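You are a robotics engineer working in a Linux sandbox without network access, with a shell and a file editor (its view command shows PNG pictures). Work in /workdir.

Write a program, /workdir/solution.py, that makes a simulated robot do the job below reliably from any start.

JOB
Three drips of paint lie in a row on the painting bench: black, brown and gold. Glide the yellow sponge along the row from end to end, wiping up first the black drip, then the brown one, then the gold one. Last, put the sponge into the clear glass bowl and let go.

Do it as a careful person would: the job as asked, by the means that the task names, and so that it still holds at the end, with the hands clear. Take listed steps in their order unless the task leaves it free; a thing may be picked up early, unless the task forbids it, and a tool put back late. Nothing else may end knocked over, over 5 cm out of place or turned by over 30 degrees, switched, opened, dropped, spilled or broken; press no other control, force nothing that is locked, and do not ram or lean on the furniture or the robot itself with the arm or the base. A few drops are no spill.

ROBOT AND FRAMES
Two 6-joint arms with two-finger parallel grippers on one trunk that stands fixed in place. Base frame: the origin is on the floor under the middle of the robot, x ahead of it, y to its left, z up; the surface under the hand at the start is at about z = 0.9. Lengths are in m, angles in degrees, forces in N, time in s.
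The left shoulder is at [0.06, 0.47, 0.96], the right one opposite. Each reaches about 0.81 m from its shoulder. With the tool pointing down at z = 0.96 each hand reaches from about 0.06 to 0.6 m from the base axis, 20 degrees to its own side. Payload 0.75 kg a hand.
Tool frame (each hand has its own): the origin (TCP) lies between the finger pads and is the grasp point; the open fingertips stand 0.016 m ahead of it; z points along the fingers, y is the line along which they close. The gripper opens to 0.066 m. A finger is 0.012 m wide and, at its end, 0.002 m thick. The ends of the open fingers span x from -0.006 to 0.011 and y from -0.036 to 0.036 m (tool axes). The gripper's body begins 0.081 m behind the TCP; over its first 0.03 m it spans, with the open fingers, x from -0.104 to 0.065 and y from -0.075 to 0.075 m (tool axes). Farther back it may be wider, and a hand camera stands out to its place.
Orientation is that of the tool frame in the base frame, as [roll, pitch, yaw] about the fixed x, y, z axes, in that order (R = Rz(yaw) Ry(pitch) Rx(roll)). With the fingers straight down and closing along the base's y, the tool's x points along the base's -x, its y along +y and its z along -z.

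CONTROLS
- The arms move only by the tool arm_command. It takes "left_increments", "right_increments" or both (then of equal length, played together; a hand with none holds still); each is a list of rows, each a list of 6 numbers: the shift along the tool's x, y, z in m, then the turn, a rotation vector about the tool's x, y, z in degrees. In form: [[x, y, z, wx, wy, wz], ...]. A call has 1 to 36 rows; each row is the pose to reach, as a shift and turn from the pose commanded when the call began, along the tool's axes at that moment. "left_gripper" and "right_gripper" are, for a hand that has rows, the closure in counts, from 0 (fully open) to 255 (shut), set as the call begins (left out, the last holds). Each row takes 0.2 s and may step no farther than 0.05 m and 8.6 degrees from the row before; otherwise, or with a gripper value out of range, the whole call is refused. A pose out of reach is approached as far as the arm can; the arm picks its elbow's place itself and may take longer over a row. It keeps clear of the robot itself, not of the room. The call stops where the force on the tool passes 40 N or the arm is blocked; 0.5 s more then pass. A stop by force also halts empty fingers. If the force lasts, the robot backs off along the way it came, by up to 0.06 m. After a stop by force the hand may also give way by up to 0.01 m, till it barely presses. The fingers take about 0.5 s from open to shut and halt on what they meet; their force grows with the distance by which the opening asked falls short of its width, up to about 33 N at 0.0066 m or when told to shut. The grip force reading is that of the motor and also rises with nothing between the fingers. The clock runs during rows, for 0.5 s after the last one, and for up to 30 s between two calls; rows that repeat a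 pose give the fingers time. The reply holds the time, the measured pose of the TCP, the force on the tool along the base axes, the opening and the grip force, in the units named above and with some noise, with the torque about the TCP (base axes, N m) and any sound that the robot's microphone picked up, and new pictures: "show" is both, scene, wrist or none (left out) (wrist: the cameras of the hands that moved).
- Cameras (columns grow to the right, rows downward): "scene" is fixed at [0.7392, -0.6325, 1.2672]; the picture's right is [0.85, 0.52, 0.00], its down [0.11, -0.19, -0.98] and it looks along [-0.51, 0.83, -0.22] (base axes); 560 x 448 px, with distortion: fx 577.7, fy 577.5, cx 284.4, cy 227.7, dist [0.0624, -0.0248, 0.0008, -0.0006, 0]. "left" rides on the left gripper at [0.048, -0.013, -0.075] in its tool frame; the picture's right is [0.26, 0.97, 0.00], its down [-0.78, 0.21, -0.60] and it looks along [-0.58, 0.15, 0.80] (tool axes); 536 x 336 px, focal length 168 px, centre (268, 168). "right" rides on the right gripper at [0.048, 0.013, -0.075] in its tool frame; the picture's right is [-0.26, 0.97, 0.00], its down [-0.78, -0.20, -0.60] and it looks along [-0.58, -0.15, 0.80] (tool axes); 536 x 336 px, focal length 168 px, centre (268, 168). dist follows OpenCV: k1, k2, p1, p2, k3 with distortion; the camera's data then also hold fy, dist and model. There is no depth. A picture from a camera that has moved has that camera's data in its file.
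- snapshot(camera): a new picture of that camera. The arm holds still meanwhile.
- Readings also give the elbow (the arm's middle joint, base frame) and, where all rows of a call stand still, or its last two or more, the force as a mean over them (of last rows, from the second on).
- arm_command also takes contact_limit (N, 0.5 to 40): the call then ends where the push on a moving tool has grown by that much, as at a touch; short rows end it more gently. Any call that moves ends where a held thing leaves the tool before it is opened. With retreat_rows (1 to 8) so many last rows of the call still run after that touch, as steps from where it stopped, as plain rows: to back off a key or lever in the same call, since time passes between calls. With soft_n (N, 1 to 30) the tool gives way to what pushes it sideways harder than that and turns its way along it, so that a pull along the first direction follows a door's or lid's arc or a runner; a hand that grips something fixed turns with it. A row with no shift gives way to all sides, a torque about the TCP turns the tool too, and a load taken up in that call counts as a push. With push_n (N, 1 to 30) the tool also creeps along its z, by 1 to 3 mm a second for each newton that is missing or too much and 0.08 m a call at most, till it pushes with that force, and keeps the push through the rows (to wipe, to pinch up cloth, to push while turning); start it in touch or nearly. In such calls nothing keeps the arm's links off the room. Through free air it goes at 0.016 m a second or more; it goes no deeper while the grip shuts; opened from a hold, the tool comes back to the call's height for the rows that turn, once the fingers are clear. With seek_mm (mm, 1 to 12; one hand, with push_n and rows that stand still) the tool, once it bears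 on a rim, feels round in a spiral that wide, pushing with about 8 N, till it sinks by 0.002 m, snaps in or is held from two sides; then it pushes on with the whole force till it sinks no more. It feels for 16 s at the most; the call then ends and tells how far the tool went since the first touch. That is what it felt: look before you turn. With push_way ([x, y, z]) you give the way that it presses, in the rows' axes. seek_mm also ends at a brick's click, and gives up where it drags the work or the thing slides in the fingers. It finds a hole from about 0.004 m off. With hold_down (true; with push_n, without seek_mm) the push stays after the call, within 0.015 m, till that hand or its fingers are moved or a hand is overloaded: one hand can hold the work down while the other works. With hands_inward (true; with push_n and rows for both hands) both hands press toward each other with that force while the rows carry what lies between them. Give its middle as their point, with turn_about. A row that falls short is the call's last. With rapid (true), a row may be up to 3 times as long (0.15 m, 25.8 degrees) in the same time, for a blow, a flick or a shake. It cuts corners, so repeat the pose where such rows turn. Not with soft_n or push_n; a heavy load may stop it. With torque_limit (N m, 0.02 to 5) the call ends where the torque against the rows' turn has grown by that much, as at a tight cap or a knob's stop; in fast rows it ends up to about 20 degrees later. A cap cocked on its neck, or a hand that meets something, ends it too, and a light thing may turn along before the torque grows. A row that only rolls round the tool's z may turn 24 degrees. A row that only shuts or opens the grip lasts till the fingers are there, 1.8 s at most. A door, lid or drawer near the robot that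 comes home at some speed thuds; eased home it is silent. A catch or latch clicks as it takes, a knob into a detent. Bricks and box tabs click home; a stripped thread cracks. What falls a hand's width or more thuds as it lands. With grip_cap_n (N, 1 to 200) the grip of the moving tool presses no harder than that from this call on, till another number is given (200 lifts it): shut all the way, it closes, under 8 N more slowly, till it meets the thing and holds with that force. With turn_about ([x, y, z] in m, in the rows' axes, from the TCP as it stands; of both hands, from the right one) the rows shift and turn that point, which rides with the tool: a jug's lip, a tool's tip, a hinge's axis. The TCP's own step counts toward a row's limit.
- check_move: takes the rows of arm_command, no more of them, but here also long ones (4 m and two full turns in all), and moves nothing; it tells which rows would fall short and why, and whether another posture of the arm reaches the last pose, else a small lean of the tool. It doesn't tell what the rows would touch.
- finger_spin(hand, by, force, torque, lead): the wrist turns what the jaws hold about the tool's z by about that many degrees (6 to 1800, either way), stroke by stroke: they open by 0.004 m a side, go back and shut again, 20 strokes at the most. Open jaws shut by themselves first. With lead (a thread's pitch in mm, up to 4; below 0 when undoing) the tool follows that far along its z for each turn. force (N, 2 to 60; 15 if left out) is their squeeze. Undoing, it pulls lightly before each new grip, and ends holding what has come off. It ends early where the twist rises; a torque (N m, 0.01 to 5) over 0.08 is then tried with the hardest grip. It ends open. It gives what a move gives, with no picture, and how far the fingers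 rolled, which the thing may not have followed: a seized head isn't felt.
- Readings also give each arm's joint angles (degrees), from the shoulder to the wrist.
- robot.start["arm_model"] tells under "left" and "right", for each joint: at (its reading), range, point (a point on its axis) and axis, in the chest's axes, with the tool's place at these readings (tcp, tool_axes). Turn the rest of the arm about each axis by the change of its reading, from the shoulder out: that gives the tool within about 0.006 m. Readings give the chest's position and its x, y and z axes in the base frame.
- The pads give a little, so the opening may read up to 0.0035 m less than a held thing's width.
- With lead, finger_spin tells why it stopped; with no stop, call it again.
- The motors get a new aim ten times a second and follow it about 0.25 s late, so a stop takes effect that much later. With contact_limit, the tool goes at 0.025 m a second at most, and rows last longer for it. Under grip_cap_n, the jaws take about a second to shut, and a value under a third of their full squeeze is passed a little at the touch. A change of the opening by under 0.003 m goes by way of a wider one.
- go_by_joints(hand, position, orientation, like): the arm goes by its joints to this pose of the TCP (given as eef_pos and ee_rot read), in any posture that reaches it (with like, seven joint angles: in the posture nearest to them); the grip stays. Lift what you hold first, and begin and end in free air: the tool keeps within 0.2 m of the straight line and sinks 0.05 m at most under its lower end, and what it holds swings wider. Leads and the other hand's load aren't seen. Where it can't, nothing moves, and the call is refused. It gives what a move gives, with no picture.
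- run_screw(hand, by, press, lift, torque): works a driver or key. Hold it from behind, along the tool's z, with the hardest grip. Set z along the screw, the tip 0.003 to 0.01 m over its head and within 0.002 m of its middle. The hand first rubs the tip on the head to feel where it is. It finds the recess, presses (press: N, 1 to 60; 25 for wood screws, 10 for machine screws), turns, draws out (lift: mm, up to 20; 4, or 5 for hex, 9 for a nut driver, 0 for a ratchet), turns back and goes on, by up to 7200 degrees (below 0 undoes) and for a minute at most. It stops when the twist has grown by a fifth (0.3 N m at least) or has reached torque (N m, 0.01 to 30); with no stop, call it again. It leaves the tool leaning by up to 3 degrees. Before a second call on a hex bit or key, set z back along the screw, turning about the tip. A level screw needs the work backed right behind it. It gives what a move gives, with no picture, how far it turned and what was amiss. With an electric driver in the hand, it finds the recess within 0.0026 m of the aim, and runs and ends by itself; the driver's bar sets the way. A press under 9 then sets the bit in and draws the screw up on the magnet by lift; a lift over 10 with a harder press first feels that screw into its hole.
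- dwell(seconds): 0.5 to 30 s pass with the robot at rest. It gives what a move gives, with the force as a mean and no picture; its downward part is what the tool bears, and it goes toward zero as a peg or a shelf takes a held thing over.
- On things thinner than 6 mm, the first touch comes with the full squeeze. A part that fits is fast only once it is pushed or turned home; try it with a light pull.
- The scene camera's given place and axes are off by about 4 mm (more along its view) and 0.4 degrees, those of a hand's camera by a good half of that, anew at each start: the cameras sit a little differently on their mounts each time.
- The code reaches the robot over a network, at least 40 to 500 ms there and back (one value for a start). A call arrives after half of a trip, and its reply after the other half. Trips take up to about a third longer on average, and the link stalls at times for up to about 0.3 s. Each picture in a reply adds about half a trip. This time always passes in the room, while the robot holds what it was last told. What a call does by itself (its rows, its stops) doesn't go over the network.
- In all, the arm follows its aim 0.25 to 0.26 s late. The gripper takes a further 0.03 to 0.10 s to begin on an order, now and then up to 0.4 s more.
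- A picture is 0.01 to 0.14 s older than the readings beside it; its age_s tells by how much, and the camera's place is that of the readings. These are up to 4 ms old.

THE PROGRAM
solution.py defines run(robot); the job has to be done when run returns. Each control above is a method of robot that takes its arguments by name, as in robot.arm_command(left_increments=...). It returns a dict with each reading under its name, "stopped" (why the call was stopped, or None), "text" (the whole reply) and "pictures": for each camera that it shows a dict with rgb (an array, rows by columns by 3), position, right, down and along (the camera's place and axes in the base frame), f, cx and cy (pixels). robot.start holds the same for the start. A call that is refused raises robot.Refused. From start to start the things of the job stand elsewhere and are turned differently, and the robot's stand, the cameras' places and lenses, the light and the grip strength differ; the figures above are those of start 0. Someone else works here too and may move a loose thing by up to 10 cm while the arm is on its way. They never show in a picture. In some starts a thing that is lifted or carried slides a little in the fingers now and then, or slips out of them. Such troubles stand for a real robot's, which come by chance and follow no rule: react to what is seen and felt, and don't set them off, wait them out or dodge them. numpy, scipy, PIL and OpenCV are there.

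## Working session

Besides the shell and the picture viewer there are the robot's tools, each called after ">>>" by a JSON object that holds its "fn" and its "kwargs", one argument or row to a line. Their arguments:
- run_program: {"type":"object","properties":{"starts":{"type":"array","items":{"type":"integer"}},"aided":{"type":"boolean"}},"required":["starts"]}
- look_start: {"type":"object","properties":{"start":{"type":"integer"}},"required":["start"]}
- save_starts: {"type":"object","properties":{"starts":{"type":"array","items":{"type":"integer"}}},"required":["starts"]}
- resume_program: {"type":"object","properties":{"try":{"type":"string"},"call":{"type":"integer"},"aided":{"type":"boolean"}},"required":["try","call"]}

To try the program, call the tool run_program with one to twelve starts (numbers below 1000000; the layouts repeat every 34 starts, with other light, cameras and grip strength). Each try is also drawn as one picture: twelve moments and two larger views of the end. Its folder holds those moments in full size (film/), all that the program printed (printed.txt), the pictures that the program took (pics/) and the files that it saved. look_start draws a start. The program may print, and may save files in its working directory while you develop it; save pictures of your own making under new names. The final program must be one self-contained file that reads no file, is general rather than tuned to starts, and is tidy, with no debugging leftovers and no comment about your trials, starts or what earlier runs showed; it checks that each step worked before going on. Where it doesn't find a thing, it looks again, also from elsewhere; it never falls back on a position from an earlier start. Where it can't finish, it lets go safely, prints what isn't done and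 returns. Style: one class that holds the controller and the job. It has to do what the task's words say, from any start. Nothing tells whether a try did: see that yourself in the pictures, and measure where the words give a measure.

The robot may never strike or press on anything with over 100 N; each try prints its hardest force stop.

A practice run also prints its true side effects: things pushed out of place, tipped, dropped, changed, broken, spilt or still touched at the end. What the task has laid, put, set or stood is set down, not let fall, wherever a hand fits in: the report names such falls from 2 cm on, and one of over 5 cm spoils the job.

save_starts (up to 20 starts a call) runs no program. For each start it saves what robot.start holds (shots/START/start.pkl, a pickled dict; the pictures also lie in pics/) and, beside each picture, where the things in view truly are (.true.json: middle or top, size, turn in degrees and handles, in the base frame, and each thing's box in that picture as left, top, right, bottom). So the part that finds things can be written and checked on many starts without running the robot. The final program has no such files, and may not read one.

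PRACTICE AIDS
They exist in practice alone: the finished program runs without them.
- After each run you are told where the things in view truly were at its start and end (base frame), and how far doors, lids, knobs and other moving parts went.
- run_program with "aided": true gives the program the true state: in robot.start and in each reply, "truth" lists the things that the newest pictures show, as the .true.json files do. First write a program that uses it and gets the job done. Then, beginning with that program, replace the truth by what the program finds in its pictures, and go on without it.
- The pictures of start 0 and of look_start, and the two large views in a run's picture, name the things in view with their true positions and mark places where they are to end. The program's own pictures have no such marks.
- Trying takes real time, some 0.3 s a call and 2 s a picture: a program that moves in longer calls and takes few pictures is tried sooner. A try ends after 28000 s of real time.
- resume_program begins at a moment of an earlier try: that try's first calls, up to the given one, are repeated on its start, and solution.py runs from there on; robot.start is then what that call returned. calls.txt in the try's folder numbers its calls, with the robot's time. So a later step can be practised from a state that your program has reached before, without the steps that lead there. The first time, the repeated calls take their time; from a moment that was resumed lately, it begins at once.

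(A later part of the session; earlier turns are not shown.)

```bash
cd /workdir/dev; wc core_a.py core_b.py; cat core_a.py
```

```text
  405  2720 20836 core_a.py
  680  3908 35290 core_b.py
 1085  6628 56126 total
"""Wipe a row of three paint drips with the sponge, then put the sponge into the glass bowl.

The scene camera gives the layout. The sponge is about as wide as the jaws open and the arms
are soft, so gripping and placing are steered by the hand cameras, relative to the fingers.
Where one arm cannot do the next step, the sponge is handed over by way of the bench.
"""
from itertools import cycle, islice, permutations, product
from types import SimpleNamespace as Record

import cv2
import numpy as np
from scipy import ndimage
from scipy.optimize import least_squares
from scipy.spatial.transform import Rotation

UP = np.array([0.0, 0.0, 1.0])
SIDE = {"left": 1, "right": -1}

# The things of the job (m).
BENCH_Z = 0.9
SPONGE_FLAT = (0.095, 0.065, 0.032)
SPONGE_ON_EDGE = (0.095, 0.032, 0.065)
SCOURER = 0.006                     # thickness of the sponge's green layer
RIM_RADIUS = 0.0635
RIM_Z = BENCH_Z + 0.079
SEAT_DEPTH = 0.057                  # under the rim, where the bowl is as narrow as the sponge

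# The robot (m). Tool-frame figures are the left hand's; the right one is its mirror image.
UPPER_ARM, FOREARM, HAND = 0.306, 0.300, 0.200
WRIST_REACH, WRIST_BEND = 0.595, 121
JAWS_OPEN = 0.066
ROW_SHIFT, ROW_TURN = 0.048, 8.3    # the most that one row may hold
FRICTION_LAG = np.array([0.05, 0.75, 0, 0.45, 0.1, 0.3, 0.25])      # degrees by which a moving joint trails
FINGERTIP = np.array([0.005, 0.034, 0.018])
FINGER_EDGES = np.array([
    [[0.0172, -0.034, -0.0087], [0.0079, -0.034, 0.0181], [-0.0035, -0.034, 0.0185], [-0.0057, -0.034, 0.0041]],
    [[-0.0081, 0.034, -0.0079], [-0.0026, 0.034, 0.0178], [0.0080, 0.034, 0.0173], [0.0153, 0.034, -0.0070]]])
GRIP_DEPTH = 0.019                  # of the fingertips under the sponge's top
PINCH_N, PINCH_LIMIT = 7, 0.5       # the grip, and the share of its width that the sponge keeps at least
LEANS = (0, 10, 20, 30, 35, 40, 45, 50)
PRESS_N = 2                         # the joints' friction adds some newtons to this
# The open fingers' ways round the sponge and off it: the lower tip's depth, the roll, the shifts across and along.
APPROACH = ((-0.035, 22, -0.006), (-0.02, 22, -0.006))
ROLL_IN = ((-0.005, 21, -0.006), (0.007, 20, -0.004), (0.008, 17, 0.002), (0.0095, 12, 0.005), (0.011, 6, 0.008),
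           (0.013, 0, 0.010))
ROLL_OUT = ((0.012, 0, 0.002), (0.011, 6, 0.004), (0.011, 12, 0.005), (0.011, 17, 0.005))
SLIP_OFF = ((0.009, 17, -0.003), (0, 17, -0.006), (-0.014, 17, -0.006))
ROLL_BACK = ((0.011, 8, 0.005), (0.014, 0, 0.005), (0.018, 0, 0.003))
RUB_OFF = tuple((0.012 - 0.002 * k, 0, 0, 0.007 * (-1) ** k) for k in range(10))
# The stroke's length before the black drip and past the gold one. The first pair is reach to spare.
STROKE_MARGINS = ((0.085, 0.06), (0.07, 0.045), (0.07, 0.03), (0.04, 0.025), (0.01, 0.005))


# ---------------------------------------------------------------- geometry

def unit(vectors):
    return vectors / (np.linalg.norm(vectors, axis=-1, keepdims=True) + 1e-12)


def apart(a, b):
    """Distance along the bench."""
    return np.linalg.norm((a - b)[..., :2], axis=-1)


def wrap(degrees):
    return (degrees + 180) % 360 - 180


def bearing(vector):
    return np.degrees(np.arctan2(vector[1], vector[0]))


def turn(axis, degrees):
    return Rotation.from_euler(axis, degrees, degrees=True).as_matrix()


def tool_axes(heading, lean):
    """Fingers down, then leant by `lean` degrees so that they point toward `heading`."""
    return turn("z", heading) @ turn("y", 180 - lean)


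def jacobian(model, angles):
    """The TCP's shift and turn per degree of each joint, in the chest's axes."""
    points, axes = np.vstack([model["point"], model["tcp"]]), np.array(model["axis"])
    for k, angle in enumerate(angles - model["at"]):
        swing = Rotation.from_rotvec(angle * axes[k], degrees=True)
        points[k:], axes[k:] = points[k] + swing.apply(points[k:] - points[k]), swing.apply(axes[k:])
    return np.radians(np.hstack([np.cross(axes, points[-1] - points[:-1]), axes]).T)


def grid(z, step, x=(0.15, 0.8), y=(-0.65, 0.65)):
    xs, ys = np.meshgrid(np.arange(*x, step), np.arange(*y, step), indexing="ij")
    return np.stack([xs, ys, np.full_like(xs, z)], -1)


def circle(radius, count):
    angles = np.linspace(0, 2 * np.pi, count, endpoint=False)
    return radius * np.stack([np.cos(angles), np.sin(angles), np.zeros(count)], 1)


def sponge_shape(size, depth):
    """Points whose convex hull is the upper `depth` of the rounded sponge, about its middle."""
    corner, bevel = 0.008, 0.0017
    around = circle(1, 20) @ turn("z", 9)
    middles = np.sign(around) * (np.array(size) / 2 - corner)
    levels = ((0, bevel), (0.3 * bevel, 0.3 * bevel), (bevel, 0), (depth, 0))
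    return np.vstack([middles + (corner - inset) * around + (size[2] / 2 - down) * UP
                      for down, inset in levels])


def hand_shape():
    """Points on the outside of the hand (fingers, rail, camera, motor), in the tool frame."""
    slices = ((0.018, -0.01, 0.011, 0.036), (-0.02, -0.015, 0.018, 0.055), (-0.05, -0.025, 0.025, 0.068),
              (-0.075, -0.04, 0.035, 0.075), (-0.11, -0.04, 0.035, 0.075), (-0.065, 0.03, 0.065, 0.03),
              (-0.11, -0.104, 0.065, 0.03), (-0.16, -0.04, 0.04, 0.04), (-0.21, -0.04, 0.04, 0.04))
    return np.array([(x, y, z) for z, low, high, half in slices
                     for x in np.linspace(low, high, 3) for y in np.linspace(-half, half, 5)])


# ---------------------------------------------------------------- cameras

def project(view, points):
    offset = points - view["position"]
    depth = np.maximum(offset @ view["along"], 1e-3)
    x, y = offset @ view["right"] / depth, offset @ view["down"] / depth
    if "dist" in view:
        k1, k2, p1, p2, k3 = view["dist"]
        x, y = np.clip(x, -0.9, 0.9), np.clip(y, -0.9, 0.9)
        r2 = x * x + y * y
        gain = 1 + r2 * (k1 + r2 * (k2 + r2 * k3))
        x, y = (x * gain + 2 * p1 * x * y + p2 * (r2 + 2 * x * x),
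                y * gain + p1 * (r2 + 2 * y * y) + 2 * p2 * x * y)
    return np.stack([view["f"] * x + view["cx"], view.get("fy", view["f"]) * y + view["cy"]], -1) - 0.5


def on_plane(view, pixels, z):
    """Where the rays through the pixels meet the level plane at height z."""
    lens = np.array([[view["f"], 0, view["cx"]], [0, view.get("fy", view["f"]), view["cy"]], [0, 0, 1]])
    xy = cv2.undistortPoints(pixels.reshape(-1, 1, 2) + 0.5, lens, np.array(view.get("dist", np.zeros(5))))[:, 0]
    rays = xy[:, :1] * view["right"] + xy[:, 1:] * view["down"] + view["along"]
    return view["position"] + rays * (z - view["position"][2]) / np.minimum(rays[:, 2:], -1e-3)


def sample(image, pixels):
    """The image at a table of pixel places; 0 outside it."""
    pixels = pixels.astype(np.float32)
    return cv2.remap(image.astype(np.float32), pixels[..., 0], pixels[..., 1], cv2.INTER_LINEAR)


def carried(mount, position, axes):
    """A hand camera's view in the base frame, for this pose of its tool."""
    return dict(mount, position=position + axes @ mount["position"],
                **{name: axes @ mount[name] for name in ("right", "down", "along")})


def calibrate_mount(picture, brightness, side):
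    """A hand camera in its tool frame, shifted till the open fingers lie where they show as dark."""
    mount = dict(position=np.array([0.0477, -0.0126 * side, -0.075]),
                 right=np.array([0.2561 * side, 0.9667, 0.0]),
                 down=np.array([-0.7758, 0.2055 * side, -0.5965]),
                 along=np.array([-0.5766, 0.1528 * side, 0.8026]),
                 f=picture["f"], cx=picture["cx"], cy=picture["cy"], on_hand=True)
    shares = np.linspace(0.2, 0.8, 8)[:, None]
    spans = [span for edge in FINGER_EDGES * [1, side, 1] for span in zip(edge, edge[1:])]
    points = np.vstack([a + shares * (b - a) for a, b in spans])
    normals = unit(np.repeat([project(mount, b) - project(mount, a) for a, b in spans], len(shares), 0))
    normals = normals[:, ::-1] * [side, -side]

    def misfit(shift, found, sharp):
        return np.r_[((project(mount, points - shift) - found) * normals).sum(1)[sharp], shift / 0.004]

    shift = np.zeros(3)
    for reach in (12, 5, 3):
        steps = np.arange(-reach, reach + 0.01, 0.25)
        expected = project(mount, points - shift)
        profiles = sample(brightness, expected[:, None] + normals[:, None] * steps[:, None])
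        rise = ndimage.gaussian_filter1d(profiles, 3, axis=1, order=1, mode="nearest")
        found = expected + normals * steps[rise.argmax(1)][:, None]
        shift = least_squares(misfit, shift, loss="cauchy", f_scale=reach / 6, x_scale=0.001,
                              args=(found, rise.max(1) > 2)).x
    return dict(mount, position=mount["position"] + shift)


# ---------------------------------------------------------------- finding things

def colour_masks(rgb):
    """Which pixels are green, which yellow, and which as dark as the robot."""
    r, g, b = cv2.split(cv2.GaussianBlur(rgb.astype(np.float32), (0, 0), 0.7))
    green = (g > 1.15 * r + 3) & (g > 1.08 * b + 2)
    yellow = (g > 1.45 * b + 4) & (r < 1.45 * g) & ~green
    return green, yellow, (r < 0.45 * np.percentile(r, 75)) & ~green & ~yellow


def tint(view, points):
    """How much lighter, redder and bluer than the bench a table of points looks (log ratios)."""
    plain = view["rgb"] * ~np.any(colour_masks(view["rgb"]), 0)[..., None]
    bench = sample(plain, project(view, grid(BENCH_Z, 0.01, (0.28, 0.58), (-0.45, 0.45))))
    bench = bench[bench.min(-1) > 50]
    reference = np.median(bench, 0) if len(bench) else view["rgb"].mean((0, 1))
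    r, g, b = np.moveaxis(np.log((sample(view["rgb"], project(view, points)) + 8) / (reference + 8)), -1, 0)
    return g, r - g, b - g


def bare_bench(light, red, blue):
    return (light > -0.4) & (light < 0.3) & (abs(red) < 0.055) & (abs(blue) < 0.1)


def stands_on_bench(view, place):
    around = np.r_[place[:2], BENCH_Z] + circle(0.09, 24)
    return bare_bench(*tint(view, around[None])).mean() > 0.15


def blobs(mask, least):
    """The connected parts of a mask, largest first."""
    _, labels, stats, _ = cv2.connectedComponentsWithStats(mask.astype(np.uint8))
    areas = stats[1:, cv2.CC_STAT_AREA]
    return [labels == 1 + k for k in np.argsort(-areas) if areas[k] >= least]


def outline(rgb, mask, hidden):
    """Sub-pixel points on a blob's edge, without those where something may hide it."""
    contour = max(cv2.findContours(mask.astype(np.uint8), cv2.RETR_EXTERNAL, cv2.CHAIN_APPROX_NONE)[0], key=len)
    points = ndimage.gaussian_filter1d(contour[:, 0].astype(float), 1.5, axis=0, mode="wrap")
    normals = unit(np.roll(points, -1, 0) - np.roll(points, 1, 0))[:, ::-1] * [-1, 1]
    steps = np.arange(-2.0, 4.01, 0.5)
    places = points[:, None] + normals[:, None] * steps[:, None]
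    profiles = sample(rgb, places)
    outer = profiles[:, -2:].mean(1, keepdims=True)
    change = profiles[:, :2].mean(1, keepdims=True) - outer
    inside = np.clip(((profiles - outer) * change).sum(2) / ((change ** 2).sum(2) + 1e-6), 0, 1)
    points = points + normals * (steps[0] - 0.25 + 0.5 * inside.sum(1))[:, None]
    return points[sample(~hidden, places[:, -2:]).min(1) > 0.9]


def hull_distance(corners, points):
    """How far the points lie outside the convex hull of the corners."""
    hull = corners[cv2.convexHull(corners.astype(np.float32), returnPoints=False)[:, 0]]
    normals = unit(np.roll(hull, -1, 0) - hull)[:, ::-1] * [1, -1]
    return (points @ normals.T - (hull * normals).sum(1)).max(1)


def fit_sponge(view, mask, hidden, size, depth, expected=None):
    """The pose in which the sponge's upper `depth` has this blob's outline, or None."""
    spots = on_plane(view, np.argwhere(mask)[::3, ::-1], BENCH_Z + size[2] - depth / 2)
    box_middle, _, box_yaw = cv2.minAreaRect(1000 * spots[:, :2].astype(np.float32))
    middle = np.r_[np.divide(box_middle, 1000), BENCH_Z + size[2] / 2]
    edge = outline(view["rgb"], mask, hidden)
    guesses = [np.r_[expected.centre, 0, 0, bearing(expected.axes[:, 0])]] if expected else []
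    if 0.015 < np.median(apart(spots, middle)) < 0.08 and 0.1 < middle[0] < 0.75 and abs(middle[1]) < 0.6:
        guesses += [np.r_[middle, 0, 0, box_yaw + more] for more in (0, 45, 90, 135)]
    if len(edge) < 30 or not guesses:
        return None
    edge = edge[::1 + len(edge) // 200]
    shape = sponge_shape(size, depth)
    height_slack, tilt_slack = (0.03, 0.2) if "on_hand" in view else (0.002, 0.005)

    def pose(values):
        return values[:3], Rotation.from_rotvec([*values[3:5], 0]).as_matrix() @ turn("z", values[5])

    def corners(values):
        centre, axes = pose(values)
        return project(view, centre + shape @ axes.T)

    def misfit(values, stiffness):
        level = np.r_[(values[2] - middle[2]) / height_slack, values[3:5] / tilt_slack]
        return np.r_[hull_distance(corners(values), edge), stiffness * level]

    def solve(values, stiffness, rounds):
        return least_squares(misfit, values, loss="soft_l1", f_scale=0.3 * stiffness ** 0.5, max_nfev=rounds,
                             x_scale=[0.001, 0.001, 0.001, 0.02, 0.02, 1], args=(stiffness,))

    rough = min((solve(guess, 30, 15) for guess in guesses), key=lambda fit: fit.cost)
    fit = solve(rough.x, 1, 40)
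    centre, axes = pose(fit.x)
    hull = cv2.convexHull(np.rint(corners(fit.x)).astype(np.int32))
    in_sight = (cv2.fillConvexPoly(np.zeros(mask.shape, np.uint8), hull, 1) > 0) & ~hidden
    top = centre + (grid(0.5, 0.1, (-0.45, 0.5), (-0.45, 0.5)) * size) @ axes.T
    error = np.abs(fit.fun).mean() / (0.4 + 0.004 * np.sqrt(mask.sum()))
    if (error > 1 or sample(~hidden, project(view, top)).mean() < 0.45 or mask[in_sight].sum() <= 0.8 * in_sight.sum()
            or axes[2, 2] < 0.7 or not -0.035 < centre[2] - middle[2] < 0.09):
        return None
    return Record(centre=centre, axes=axes, size=size, error=error)


def find_sponge(view, expected=None):
    """The sponge's middle, axes (length, width, up) and size as it lies, or None."""
    green, yellow, dark = colour_masks(view["rgb"])
    fits = [fit_sponge(view, blob, dark, SPONGE_FLAT, SCOURER, expected) for blob in blobs(green, 120)[:4]]
    if not any(fits):
        whole = ndimage.binary_closing(green | yellow, np.ones((3, 3)))
        fits = [fit_sponge(view, blob, dark, size, size[2] - 0.001, expected)
                for blob in blobs(whole, 200)[:4] for size in (SPONGE_FLAT, SPONGE_ON_EDGE)]
        fits = [fit for fit in fits if fit and (expected and apart(fit.centre, expected.centre) < 0.03
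                                                or stands_on_bench(view, fit.centre))]
    return min(filter(None, fits), key=lambda fit: fit.error, default=None)


def slide_along(view, centre, axes, size):
    """How far along its length a pinched sponge lies from this pose, judged by its two ends."""
    green, yellow, dark = colour_masks(view["rgb"])
    top = grid(size[2] / 2, 0.001, (-0.085, 0.085), (-0.3 * size[1], 0.3 * size[1]))
    pixels = project(view, centre + top @ axes.T)
    covered = top[sample(green | yellow, pixels).mean(1) > np.maximum(sample(~dark, pixels).mean(1), 0.3) / 2, 0, 0]
    if len(covered) < 50 or np.ptp(covered) > 1.3 * size[0]:
        return 0.0
    # The near end lies right under the camera, so it tells more than the far one.
    return np.average([covered[0] + size[0] / 2, covered[-1] - size[0] / 2], weights=[3, 1])


def rides_along(first, second):
    """Whether the sponge has kept its place in the picture between two views from a moving hand."""
    masks = [blobs(np.any(colour_masks(view["rgb"])[:2], 0), 3000)[:1] for view in (first, second)]
    return all(map(len, masks)) and np.all(masks, 0).sum() > 0.9 * np.any(masks, 0).sum()


def find_drips(view):
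    """Dark or golden patches of a drip's size that have bare bench all round."""
    step = 0.002
    places = grid(BENCH_Z, step)
    light, red, blue = tint(view, places)
    marked = ndimage.binary_opening(ndimage.binary_closing(~bare_bench(light, red, blue), iterations=2), iterations=2)
    drips = []
    for blob in blobs(marked, 0.0008 / step ** 2):
        narrow, wide = 4 * np.sqrt(np.linalg.eigvalsh(np.cov(places[blob][:, :2].T)))
        golden = np.percentile(blue[blob], 30) < -0.25
        if narrow > 0.03 and wide < 0.075 and (golden or np.percentile(light[blob], 30) < -0.5):
            drips.append(Record(centre=places[blob].mean(0), golden=golden, red=np.median(red[blob])))
    return drips


def find_row(drips):
    """The middles of the black, the brown and the gold drip, or None."""
    rows = []
    for black, brown, gold in permutations(drips, 3):
        crooked = apart(brown.centre, (black.centre + gold.centre) / 2)
        if (gold.golden and not black.golden and not brown.golden and brown.red > black.red - 0.05
                and crooked < 0.025 and 0.1 < apart(black.centre, gold.centre) < 0.3):
            rows.append((crooked, np.array([black.centre, brown.centre, gold.centre])))
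    return min(rows, key=lambda row: row[0])[1] if rows else None


def ridge_map(view):
    """Per pixel the curvature (xx, xy, yy) of the blue channel, and whether the view is free."""
    blue = np.log(view["rgb"][..., 2].astype(np.float32) + 20)
    curvature = [ndimage.gaussian_filter(blue, 1.2, order=order) for order in ((0, 2), (1, 1), (2, 0))]
    free = ~np.any(colour_masks(view["rgb"]), 0) if "on_hand" in view else np.ones(blue.shape, bool)
    return np.dstack(curvature + [ndimage.binary_erosion(free, iterations=4)]).astype(np.float32)


def ridge(samples, tangents):
    """From -1 to 1: how clearly a thin bright line runs along the tangents."""
    x, y = np.moveaxis(unit(tangents), -1, 0)
    xx, xy, yy, free = np.moveaxis(samples, -1, 0)
    across = xx * y * y - 2 * xy * x * y + yy * x * x
    return free * np.tanh(-120 * (across + 0.5 * abs(xx + yy - across)))


def find_rims(view, x=(0.2, 0.72), y=(-0.58, 0.32)):
    """Thin bright rings like the bowl's rim with their middle in this area, clearest first.

    A ring's centre is reckoned from the rim's size, its place from the rim's height.
    """
    step, border, ridges = 0.002, 38, ridge_map(view)
    scales = np.linspace(0.88, 1.12, 9) if "on_hand" in view else (0.97, 1, 1.03)
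    places = grid(RIM_Z, step, *(np.array([x, y]) + [-border * step, border * step]))
    pixels = project(view, places).astype(np.float32)
    samples, (along_x, along_y) = sample(ridges, pixels), np.gradient(pixels, axis=(0, 1))
    votes = np.zeros((len(scales), *places.shape[:2]), np.float32)
    for out in circle(1, 48)[:24, :2].astype(np.float32):
        lines = cv2.dilate(ridge(samples, along_y * out[0] - along_x * out[1]), np.ones((2, 2)))
        lines -= 0.4 * samples[..., 3]
        for layer, scale in zip(votes, scales):
            shift = np.rint(scale * RIM_RADIUS / step * out).astype(int)
            layer += np.roll(lines, shift, (0, 1)) + np.roll(lines, -shift, (0, 1))
    votes, places = votes[:, border:-border, border:-border], places[border:-border, border:-border]
    nudges = np.array(list(product(range(-2, 3), repeat=3)))
    rims = []
    for _ in range(8):
        layer, row, column = np.unravel_index(votes.argmax(), votes.shape)
        votes[:, apart(places, places[row, column]) < min(0.015, np.ptp(x) / 8)] = -np.inf
        sight = (places[row, column] - view["position"]) / scales[layer]
        centre = view["position"] + sight
        for size in (1, 0.4):
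            centres = centre + size * nudges @ np.array([[0.001, 0, 0], [0, 0.001, 0], 0.008 * sight])
            ring = project(view, centres[:, None] + circle(RIM_RADIUS, 96))
            on_ring = sample(ridges, ring)
            support = ridge(on_ring, np.roll(ring, 1, 1) - np.roll(ring, -1, 1)).mean(1)
            best = support.argmax()
            centre, seen = centres[best], on_ring[best, :, 3].mean()
        rims.append(Record(centre=centre, place=on_plane(view, project(view, centre), RIM_Z)[0],
                           support=support[best], clarity=support[best] / max(seen, 0.01)))
    return sorted(rims, key=lambda rim: -rim.support)


def find_bowls(view):
    """The middles of what may be the bowl's rim, clearest first: rings under which the bench shows, greyed."""
    bowls = []
    for rim in find_rims(view):
        if rim.support < 0.5 or rim.clarity < (0.75 if "on_hand" in view else 0.6):
            continue
        foot = grid(BENCH_Z + 0.015, 0.008, (-0.028, 0.03), (-0.028, 0.03)) + rim.place * [1, 1, 0]
        light, red, blue = (np.median(part) for part in tint(view, foot))
        if -0.45 < light < 0.05 and -0.115 < red < -0.012 and -0.03 < blue < 0.04 and stands_on_bench(view, rim.place):
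            bowls.append(rim.place)
    return bowls
```

```bash
cd /workdir/dev; sed -n 1,480p core_b.py
```

```text
class WipingJob:
    """The controller of both arms and the job. A step that cannot be done raises RuntimeError."""

    def __init__(self, robot):
        self.robot = robot
        self.readings = robot.start
        pictures = robot.start["pictures"]
        self.models, self.chest_axes = robot.start["arm_model"], np.array(robot.start["chest axes"])
        self.shoulders = {hand: robot.start["chest position"] + self.models[hand]["point"][1] @ self.chest_axes
                          for hand in SIDE}
        self.lags = {hand: 0 * FRICTION_LAG for hand in SIDE}       # how far each joint's aim is ahead of it
        self.openings = dict.fromkeys(SIDE, JAWS_OPEN)              # as last asked for
        self.brightest = dict.fromkeys(SIDE, 0)     # over a hand's pictures; only its open fingers stay dark
        self.mounts = {}
        self.hand_shape = hand_shape()
        self.bench_cells = grid(BENCH_Z, 0.01)
        self.bare = np.zeros(self.bench_cells.shape[:2], bool)      # cells where nothing stands
        self.first_view = self.register("scene", pictures["scene"])
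        for hand in SIDE:
            self.register(hand, pictures[hand])
        self.row = None                 # the middles of the black, brown and gold drip
        self.bowl = None                # the middle of the bowl's rim
        self.sponge = None              # how the sponge lies, if that is known
        self.sponge_last = None         # where to look for it first
        self.hold = None                # how it sits in a hand
        self.busy_hands = set(SIDE)     # hands that are not parked

    # ------------------------------------------------------------ moving

    def pose(self, hand):
        return np.array(self.readings[f"{hand}_eef_pos"]), turn("xyz", self.readings[f"{hand}_ee_rot"])

    def call(self, control, **arguments):
        reply = getattr(self.robot, control)(**arguments)
        if "left_eef_pos" in reply:
            self.readings = reply
        return reply

    def heading(self, hand, position, axes):
        """The tool's heading, counted the short way round from the arm's own bearing."""
        arm = bearing(position - self.shoulders[hand])
        return arm + wrap(bearing(axes[:, 1]) - 90 - arm)

    def path(self, hand, waypoints, pace):
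        """Poses one row apart through the waypoints; the wrist never turns past its back."""
        poses = []
        for (start, start_axes), (end, end_axes) in zip([self.pose(hand), *waypoints], waypoints):
            first, last = self.heading(hand, start, start_axes), self.heading(hand, end, end_axes)
            lean = turn("z", -first) @ start_axes
            tip = Rotation.from_matrix(turn("z", -last) @ end_axes @ lean.T).as_rotvec()
            angle = np.linalg.norm(np.degrees(tip) + (last - first) * UP)
            count = 1 + int(max(np.linalg.norm(end - start) / ROW_SHIFT, angle / ROW_TURN) / pace)
            poses += [(start + share * (end - start),
                       turn("z", first + share * (last - first)) @ Rotation.from_rotvec(share * tip).as_matrix() @ lean)
                      for share in np.arange(1, count + 1) / count]
        return poses

    def lead(self, hand, poses):
        """The poses, each put ahead by what friction will hold back in the joints that change direction."""
        angles, first_lag = np.array(self.readings[f"{hand}_joint angles"]), self.lags[hand]
        led = []
        for (start, start_axes), (end, end_axes) in zip([self.pose(hand), *poses], poses):
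            effect = np.kron(np.eye(2), self.chest_axes.T) @ jacobian(self.models[hand], angles)
            step = np.r_[end - start, Rotation.from_matrix(end_axes @ start_axes.T).as_rotvec()]
            change = np.linalg.lstsq(effect, step, rcond=0.003)[0]
            angles = angles + change
            self.lags[hand] = np.clip(self.lags[hand] + 3 * change, -FRICTION_LAG, FRICTION_LAG)
            ahead = effect @ (self.lags[hand] - first_lag)
            led.append((end + ahead[:3], Rotation.from_rotvec(ahead[3:]).as_matrix() @ end_axes))
        return led

    def play(self, hand, poses, **options):
        """Send the poses as rows; give the reason if the arm stopped short, else None.

        The rows are reckoned from the measured pose, so each move also makes up for what
        the one before fell short.
        """
        origin, axes = self.pose(hand)
        for first in range(0, len(poses), 20):
            part = poses[first:first + 20]
            options[f"{hand}_increments"] = [
                np.r_[(position - origin) @ axes, Rotation.from_matrix(axes.T @ aim).as_rotvec(degrees=True)].tolist()
                for position, aim in part]
            if "push_n" in options:
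                options["push_way"] = (-UP @ axes).tolist()
            reply = self.call("arm_command", **options)
            if reply["stopped"] or "out of reach" in reply["text"]:
                self.lags[hand] = 0 * FRICTION_LAG
                return reply["stopped"] or "out of reach"
            origin, axes = part[-1]
        return None

    def move(self, hand, *waypoints, pace=0.7, rest=0, **options):
        """Move through (position, axes) waypoints; tell whether the arm got to the end."""
        poses = [self.ease_wrist(hand, *pose) for pose in self.path(hand, waypoints, pace)]
        for _ in range(4):
            rows = self.path(hand, self.lead(hand, poses), 1)
            stop = self.play(hand, rows + rows[-1:] * rest, **options)
            if not stop or "left the tool" not in stop:
                return not stop
            # Foam that only yields or slides ends a call too: while it is felt, the move goes on.
            self.call("dwell", seconds=0.5)
            if not self.feels_sponge(hand):
                break
            here, facing = self.pose(hand)
            poses = poses[np.argmin([np.linalg.norm(np.c_[position - here, 0.1 * (axes - facing)])
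                                     for position, axes in poses]):]
        return False

    def settle(self, hand, pose, tolerance, pace=0.7):
        """Move to a pose, and correct what the soft joints miss it by; tell whether that went without a stop."""
        for _ in range(3):
            if not self.move(hand, pose, pace=pace):
                return False
            if np.linalg.norm(self.pose(hand)[0] - pose[0]) < tolerance:
                break
        return True

    def set_jaws(self, hand, opening):
        """Open fully, or close with a capped force: that keeps the fingers steady on foam."""
        self.openings[hand] = opening
        self.play(hand, [self.pose(hand)], grip_cap_n=200 if opening == JAWS_OPEN else PINCH_N,
                  **{f"{hand}_gripper": round(255 * (1 - opening / JAWS_OPEN))})
        self.call("dwell", seconds=0.5)

    def ease_wrist(self, hand, position, axes):
        """The pose, leant outward as far as the wrist's bend demands."""
        outward = Rotation.from_rotvec(unit(np.cross(position - self.shoulders[hand], UP)), degrees=True).as_matrix()
        for _ in range(45):
            if self.posture(hand, position, axes).bend < WRIST_BEND + 2:
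                break
            axes = outward @ axes
        return position, axes

    def above(self, hand, pose, z, reach=WRIST_REACH - 0.025):
        """The pose raised to at least z, and drawn toward the shoulder as far as the reach demands."""
        position, axes = np.r_[pose[0][:2], max(z, pose[0][2])], pose[1]
        wrist = position - HAND * axes[:, 2] - self.shoulders[hand]
        excess = np.linalg.norm(wrist[:2]) - np.sqrt(reach ** 2 - wrist[2] ** 2)
        return position - max(excess, 0) * unit(wrist * [1, 1, 0]), axes

    def travel(self, hand, goal, low=False):
        """Go up, across and down to the goal: over everything, or low where the way is free."""
        ends = (self.pose(hand), goal)
        across = [self.above(hand, end, goal[0][2] + 0.01, WRIST_REACH) for end in ends]
        if not (low and all(self.clears_bowl(position, axes) and self.is_bare(position, 0.045)
                            and self.posture(hand, position, axes).bend > 15
                            for position, axes in self.path(hand, across, 0.6))):
            across = [self.above(hand, end, RIM_Z + 0.075) for end in ends]
        risen = across[0][0][2] - ends[0][0][2] < 0.01 or self.settle(hand, across[0], 0.015)
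        return risen and self.move(hand, across[1]) and self.move(hand, goal, pace=0.5)

    def park(self, hand):
        """Take an empty hand to its own side, out of the other's way."""
        if hand in self.busy_hands:
            self.travel(hand, (self.shoulders[hand] + [0.22, 0, 0.18], tool_axes(0, 0)))
            self.busy_hands.remove(hand)

    def take_turn(self, hand):
        for other in self.busy_hands - {hand}:
            self.park(other)
        self.busy_hands.add(hand)

    # ------------------------------------------------------------ planning

    def posture(self, hand, position, axes):
        """The arm at this pose of the tool: the wrist's distance and the joints' angles (degrees)."""
        wrist = position - HAND * axes[:, 2] - self.shoulders[hand]
        span, out = np.linalg.norm(wrist), unit(wrist * [1, 1, 0])
        fold = np.clip((UPPER_ARM ** 2 + span ** 2 - FOREARM ** 2) / (2 * UPPER_ARM * span), -1, 1)
        rise = np.arcsin(wrist[2] / span) + np.arccos(fold)
        forearm = unit(wrist - UPPER_ARM * (np.cos(rise) * out + np.sin(rise) * UP))
        sideways = np.cross(UP, out)
        roll = np.arctan2(sideways @ axes[:, 2], np.cross(sideways, forearm) @ axes[:, 2])
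        return Record(span=span, out=wrist @ out, rise=np.degrees(rise), roll=np.degrees(roll),
                      bend=np.degrees(np.arccos(forearm @ axes[:, 2])),
                      twist=np.degrees(np.arccos(sideways @ axes[:, 1])))

    def reaches(self, hand, position, axes):
        """Whether the arm gets there, away from its joints' ends and from a straight wrist."""
        arm = self.posture(hand, position, axes)
        return (0.17 < arm.span < WRIST_REACH and arm.out > 0.1 and arm.rise > 12 and 18 < arm.bend < WRIST_BEND
                and abs(arm.roll) < 80 and arm.twist < 120)

    def clears_bowl(self, position, axes, gap=0.025):
        """Whether the hand, and a sponge in it, stay off the bowl."""
        if self.bowl is None:
            return True
        sponge = sponge_shape(SPONGE_FLAT, SPONGE_FLAT[2]) @ turn("z", 90 - bearing(axes[:, 1]))
        points = position + np.vstack([self.hand_shape @ axes.T, sponge + 0.013 * axes[:, 2]])
        return not np.any((apart(points, self.bowl) < RIM_RADIUS + gap) & (points[:, 2] < RIM_Z + gap / 2))

    def is_bare(self, place, radius):
        """Whether the bench round a place has been seen to be empty."""
        points = np.r_[place[:2], BENCH_Z] + np.array([circle(radius, 16), circle(radius / 2, 16)])
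        cells = np.rint((points - self.bench_cells[0, 0])[..., :2] / 0.01).astype(int)
        cells = np.clip(cells, 0, np.array(self.bare.shape) - 1)
        return self.bare[cells[..., 0], cells[..., 1]].all()

    @staticmethod
    def grip_pose(centre, axes, lean, size=SPONGE_FLAT, depth=GRIP_DEPTH, roll=0, across=0.0, along=0.0):
        """The tool's pose across the waist of a sponge that lies so.

        It may be rolled about the sponge's length and shifted; the depth is the lower fingertip's.
        """
        tool = turn("x", roll) @ tool_axes(0, lean)
        finger = FINGERTIP * [1, -np.sign(roll), 1]
        return centre + axes @ ([along, finger[1] + across, size[2] / 2 - depth] - tool @ finger), axes @ tool

    def can_hold_at(self, hand, lean, place, heading, gap=0.025, roll=0):
        """Whether this hand, leaning so, can hold the sponge on the bench there."""
        pose = self.grip_pose(np.r_[place[:2], BENCH_Z + SPONGE_FLAT[2] / 2], turn("z", heading), lean, roll=roll)
        return self.reaches(hand, *pose) and self.clears_bowl(*pose, gap)

    def plan_grip(self, grips, place, yaw, gap=0.025):
        """The first (hand, lean) that can take a sponge lying there, with its heading and way in, or None."""
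        for hand, lean in grips:
            out = unit((place - self.shoulders[hand]) * [1, 1, 0])
            for heading in sorted((yaw, yaw + 180), key=lambda angle: abs(wrap(angle - bearing(out)))):
                outward = 1 if wrap(heading - bearing(out)) < 0 else -1
                if all(self.can_hold_at(hand, lean, place + spare * out, heading, gap) for spare in (0, gap)):
                    for way in (outward, -outward):
                        if self.can_hold_at(hand, lean, place, heading, gap, roll=22 * way):
                            return hand, lean, heading, way
        return None

    def plan_stroke(self, hand, lean, run_in, run_out):
        """(place, heading) of the sponge from before the black drip to past the gold one, or None."""
        way = unit(self.row[2] - self.row[0])
        start, end = self.row[0] - run_in * way, self.row[2] + run_out * way
        outward = apart(end, self.shoulders[hand]) > apart(start, self.shoulders[hand])
        far_heading = bearing((end if outward else start) - self.shoulders[hand])
        for near, far in product((0, -20, 20, -40, 40, -60, 60), (0, -12, 12, -24, 24)):
            headings = far_heading + far + np.linspace(near, 0, 9)[::1 if outward else -1]
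            stroke = list(zip(np.linspace(start, end, 9), headings))
            if all(self.can_hold_at(hand, lean, *stop) for stop in stroke[::-1 if outward else 1]):
                return stroke
        return None

    def wiping_grips(self):
        """The (hand, lean) pairs that can glide along the whole row, the best first."""
        grips = []
        for margins in STROKE_MARGINS:
            if grips and margins == STROKE_MARGINS[-1]:
                break
            grips += [(hand, lean) for hand in SIDE for lean in LEANS
                      if (hand, lean) not in grips and self.plan_stroke(hand, lean, *margins)]
        return grips

    def plan_handover(self, grips):
        """A free (place, heading) off the row where the held sponge can be left for one of the grips."""
        hand, lean = self.hold.hand, self.hold.lean
        here, axes = self.pose(hand)
        places = grid(BENCH_Z, 0.025, (0.25, 0.6), (-0.35, 0.35)).reshape(-1, 3)
        places = [place for place in places[np.argsort(apart(places, here) + 0.7 * places[:, 0])]
                  if apart(np.linspace(self.row[0], self.row[2], 7), place).min() > 0.105]
        headings = bearing(axes[:, 1]) - 90 + np.array([0, -25, 25, -50, 50, -75, 75, -100, 100])
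        for room, grip in product((0.08, 0.06, 0.04), grips):
            for place in places:
                if self.is_bare(place, room):
                    for heading in headings:
                        if self.can_hold_at(hand, lean, place, heading) and all(
                                self.plan_grip([grip], place, heading + askew) for askew in (-8, 8)):
                            return place, heading
        raise RuntimeError("there is no free place to hand the sponge over")

    # ------------------------------------------------------------ looking

    def look(self, camera):
        """A new view from the scene camera or a hand's."""
        picture = self.call("snapshot", camera=camera)["pictures"][camera]
        return self.register(camera, picture)

    def register(self, camera, picture):
        """Make a view of a picture, and note where it shows the bench to be empty."""
        view = picture
        if camera in SIDE:
            if self.openings[camera] == JAWS_OPEN:
                self.brightest[camera] = np.maximum(self.brightest[camera], picture["rgb"].mean(2))
                self.mounts[camera] = calibrate_mount(picture, self.brightest[camera], SIDE[camera])
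            view = dict(carried(self.mounts[camera], *self.pose(camera)), rgb=picture["rgb"])
        if view["position"][2] > BENCH_Z + 0.2:
            self.bare |= bare_bench(*tint(view, self.bench_cells))
        return view

    def look_at(self, hand, target, distance):
        """A view from an empty hand with the target in front of the fingers, or None if out of reach."""
        for lean, heading in product((20, 30, 40, 10, 0, 50), (-15, -40, 10, -65)):
            axes = tool_axes(heading * SIDE[hand], lean)
            position = target - axes @ [0.035 - 0.13 * distance, 0, distance]
            if position[2] > RIM_Z + 0.06 and self.reaches(hand, position, axes):
                self.take_turn(hand)
                self.travel(hand, (position, axes))
                return self.look(hand)
        return None

    def nearer_hand(self, place):
        return min(SIDE, key=lambda hand: apart(place, self.shoulders[hand]))

    def search(self, near):
        """Views of the whole working area from the free hands, beginning at a place."""
        places = grid(BENCH_Z + 0.03, 0.13, (0.32, 0.6), (-0.39, 0.4)).reshape(-1, 3)[::2]
        for place in [near, *places[np.argsort(apart(places, near))]]:
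            view = self.look_at(self.nearer_hand(place), place, 0.25)
            if view:
                yield view

    def locate_row(self):
        seen = find_drips(self.first_view)
        self.row = find_row(seen)
        if self.row is not None:
            return
        guess = np.mean([drip.centre for drip in seen], 0) if seen else np.array([0.45, 0, BENCH_Z])
        rows = (find_row(find_drips(view)) for view in self.search(guess))
        rough = next((row for row in rows if row is not None), None)
        if rough is None:
            raise RuntimeError("the row of drips is nowhere to be seen")
        seen += find_drips(self.look("scene"))
        # The hands' places are less certain than the scene camera's: any drip that it shows pins the row down.
        pins = {k: drip.centre - place for drip in seen for k, place in enumerate(rough)
                if apart(drip.centre, place) < 0.04}
        if len(pins) > 1:
            slope, shift = np.polyfit(list(pins), list(pins.values()), 1)
            self.row = rough + shift + np.outer(range(3), slope)
            return
        views = [self.look_at(hand, rough[1], 0.2) for hand in SIDE]
        rows = [find_row(find_drips(view)) for view in views if view]
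        self.row = np.mean([row for row in rows if row is not None] or [rough], 0)
        for k, shift in pins.items():
            self.row = self.row + rough[k] + shift - self.row[k]

    def locate_bowl(self):
        """Find the bowl in the scene camera's view, else with the free hands."""
        found = find_bowl(self.look("scene"))
        if found is None:
            near = self.bowl if self.bowl is not None else 2 * self.row[2] - self.row[0] + [-0.07, 0, 0.04]
            found = next((bowl for bowl in map(find_bowl, self.search(near)) if bowl is not None), None)
        if found is None:
            raise RuntimeError("the glass bowl is nowhere to be seen")
        self.bowl = found

    def watch_scene(self):
        """A new scene view; the bowl's place is brought up to date from it."""
        view = self.look("scene")
        found = find_bowl(view)
        if found is not None:
            self.bowl = found
        return view

    def locate_sponge(self):
        """Find the sponge anew: in the scene camera's view, else with the hands."""
        self.sponge = find_sponge(self.watch_scene())
        if not self.sponge:
            self.sponge = next(filter(None, map(find_sponge, self.search(self.sponge_last))), None)
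        if not self.sponge:
            raise RuntimeError("the sponge is nowhere to be seen")

    def row_is_clean(self):
        """Whether bare bench shows where each drip was."""
        patches = self.row[:, None] + np.vstack([circle(radius, 16) for radius in (0.005, 0.012, 0.02)])
        clean = bare_bench(*tint(self.watch_scene(), patches)).mean(1) > 0.9
        for hand in sorted(SIDE, key=lambda hand: hand not in self.busy_hands):
            view = None if clean.all() else self.look_at(hand, self.row[~clean].mean(0), 0.22)
            if view:
                clean |= bare_bench(*tint(view, patches)).mean(1) > 0.9
        return clean.all()

    # ------------------------------------------------------------ handling the sponge

    def feels_sponge(self, hand):
        return self.readings[f"{hand}_grip_force"] > 1 or self.readings[f"{hand}_width"] > self.openings[hand] + 0.003

    def holding(self):
        """Whether the fingers still feel the sponge. If not, they rise and open, and it counts as lost."""
        if self.hold and not self.feels_sponge(self.hold.hand):
            hand = self.hold.hand
            self.hold = self.sponge = None
            self.sponge_last = np.r_[self.pose(hand)[0][:2], BENCH_Z]
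            self.move(hand, self.above(hand, self.pose(hand), RIM_Z + 0.075))
            self.set_jaws(hand, JAWS_OPEN)
        return self.hold is not None

    def sight_sponge(self, hand):
        """Update the sponge's pose from this hand's camera; give how far it is from where it was thought to be."""
        before = self.sponge
        self.sponge = find_sponge(self.look(hand), before)
        if not self.sponge:
            return np.inf
        self.sponge_last = self.sponge.centre
        if self.sponge.axes[:, 0] @ before.axes[:, 0] < 0:
            self.sponge.axes = self.sponge.axes @ turn("z", 180)
        return apart(self.sponge.centre, before.centre) + 0.06 * apart(self.sponge.axes[:, 0], before.axes[:, 0])

    def fingertips(self, hand, sponge):
        """The two open fingertips in the sponge's axes, from its middle."""
        position, axes = self.pose(hand)
        return (position + FINGERTIP * [[1, -1, 1], [1, 1, 1]] @ axes.T - sponge.centre) @ sponge.axes

    def astride(self, hand):
        """Whether the sponge is seen to lie square between the open fingers, with neither on top of it."""
        if self.sight_sponge(hand) > 0.025:
            return False
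        along, across, up = self.fingertips(hand, self.sponge).T
        return abs(along.mean()) < 0.012 and abs(across).min() > self.sponge.size[1] / 2 - 0.0006 and np.ptp(up) < 0.006

    def steer(self, hand, lean, way, stages):
        """Take the open fingers through stages about the sponge, rolled to this side; tell whether they got through."""
        return all(self.move(hand, self.grip_pose(self.sponge.centre, self.sponge.axes, lean, self.sponge.size,
                                                  depth, way * roll, way * across, *along))
                   for depth, roll, across, *along in stages)

    def pick(self, hand, lean, heading, way):
        """Bring the open fingers round the sponge, by sight, and pinch it; tell whether it is held.

        The jaws barely span it. So one finger goes down beside it first and nudges it along,
        which leaves all the room there is to the other finger as the hand rolls upright.
        """
        def aim(depth, roll=0):
            return self.grip_pose(self.sponge.centre, self.sponge.axes, lean, self.sponge.size, depth, way * roll)

        self.take_turn(hand)
        self.sponge.axes = turn("z", heading)
        position, axes = aim(-0.055, 22)
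        back = 0.05 * np.tan(np.radians(lean)) * self.sponge.axes[:, 0]
        self.travel(hand, self.above(hand, (position - back, axes), BENCH_Z, WRIST_REACH))
        if not (self.sight_sponge(hand) < 0.04 and self.steer(hand, lean, way, APPROACH)
                and self.sight_sponge(hand) < 0.012):
            return False
        before = self.sponge
        if not (self.steer(hand, lean, way, ROLL_IN) and self.astride(hand) and self.move(hand, aim(0.016))
                and self.settle(hand, aim(GRIP_DEPTH), 0.003)):
            self.let_go(hand, lean, before)
            return False
        self.set_jaws(hand, PINCH_LIMIT * self.sponge.size[1])
        self.bare |= apart(self.bench_cells, self.sponge.centre) < 0.075
        position, axes = self.pose(hand)
        level = turn("z", bearing(self.sponge.axes[:, 0]))
        self.hold = Record(hand=hand, lean=lean, z=self.sponge.centre[2], size=self.sponge.size,
                           offset=(position - self.sponge.centre) @ level, axes=level.T @ axes)
        return self.holding()

    def held_pose(self, place, heading, lift=0.0):
        """The tool's pose that puts the held sponge flat on the bench, or `lift` above it."""
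        level = turn("z", heading)
        return np.r_[place[:2], self.hold.z + lift] + level @ self.hold.offset, level @ self.hold.axes

    def note_slide(self, view):
        """Bring the held sponge's place in the fingers up to date from that hand's view."""
        position, axes = self.pose(self.hold.hand)
        level = axes @ self.hold.axes.T
        slide = slide_along(view, position - level @ self.hold.offset, level, self.hold.size)
        self.hold.offset = self.hold.offset - [slide, 0, 0]
        return slide

    def touch_down(self, place, heading):
        """Carry the sponge there and press it on the bench; tell whether it is still held."""
        hand = self.hold.hand
        hover = self.held_pose(place, heading, 0.025)
        for _ in range(3):
            if self.holding() and self.travel(hand, hover, low=True):
                break
        for lift in (0.015, 0.005):
            if self.holding():
                self.move(hand, self.held_pose(place, heading, lift))
        for _ in range(5):
            if self.holding():
                before = self.pose(hand)
                self.move(hand, before, rest=5, push_n=PRESS_N)
                if before[0][2] - self.pose(hand)[0][2] < 0.004:
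                    break
        return self.holding()

    def free_fingertips(self, hand):
        """Which of the two open fingertips are seen to be clear of the sponge."""
        view = self.look(hand)
        seen, (position, axes) = find_sponge(view, self.sponge), self.pose(hand)
        if not seen:
            self.settle(hand, self.above(hand, (position + 0.015 * UP, axes), BENCH_Z, WRIST_REACH), 0.005)
```

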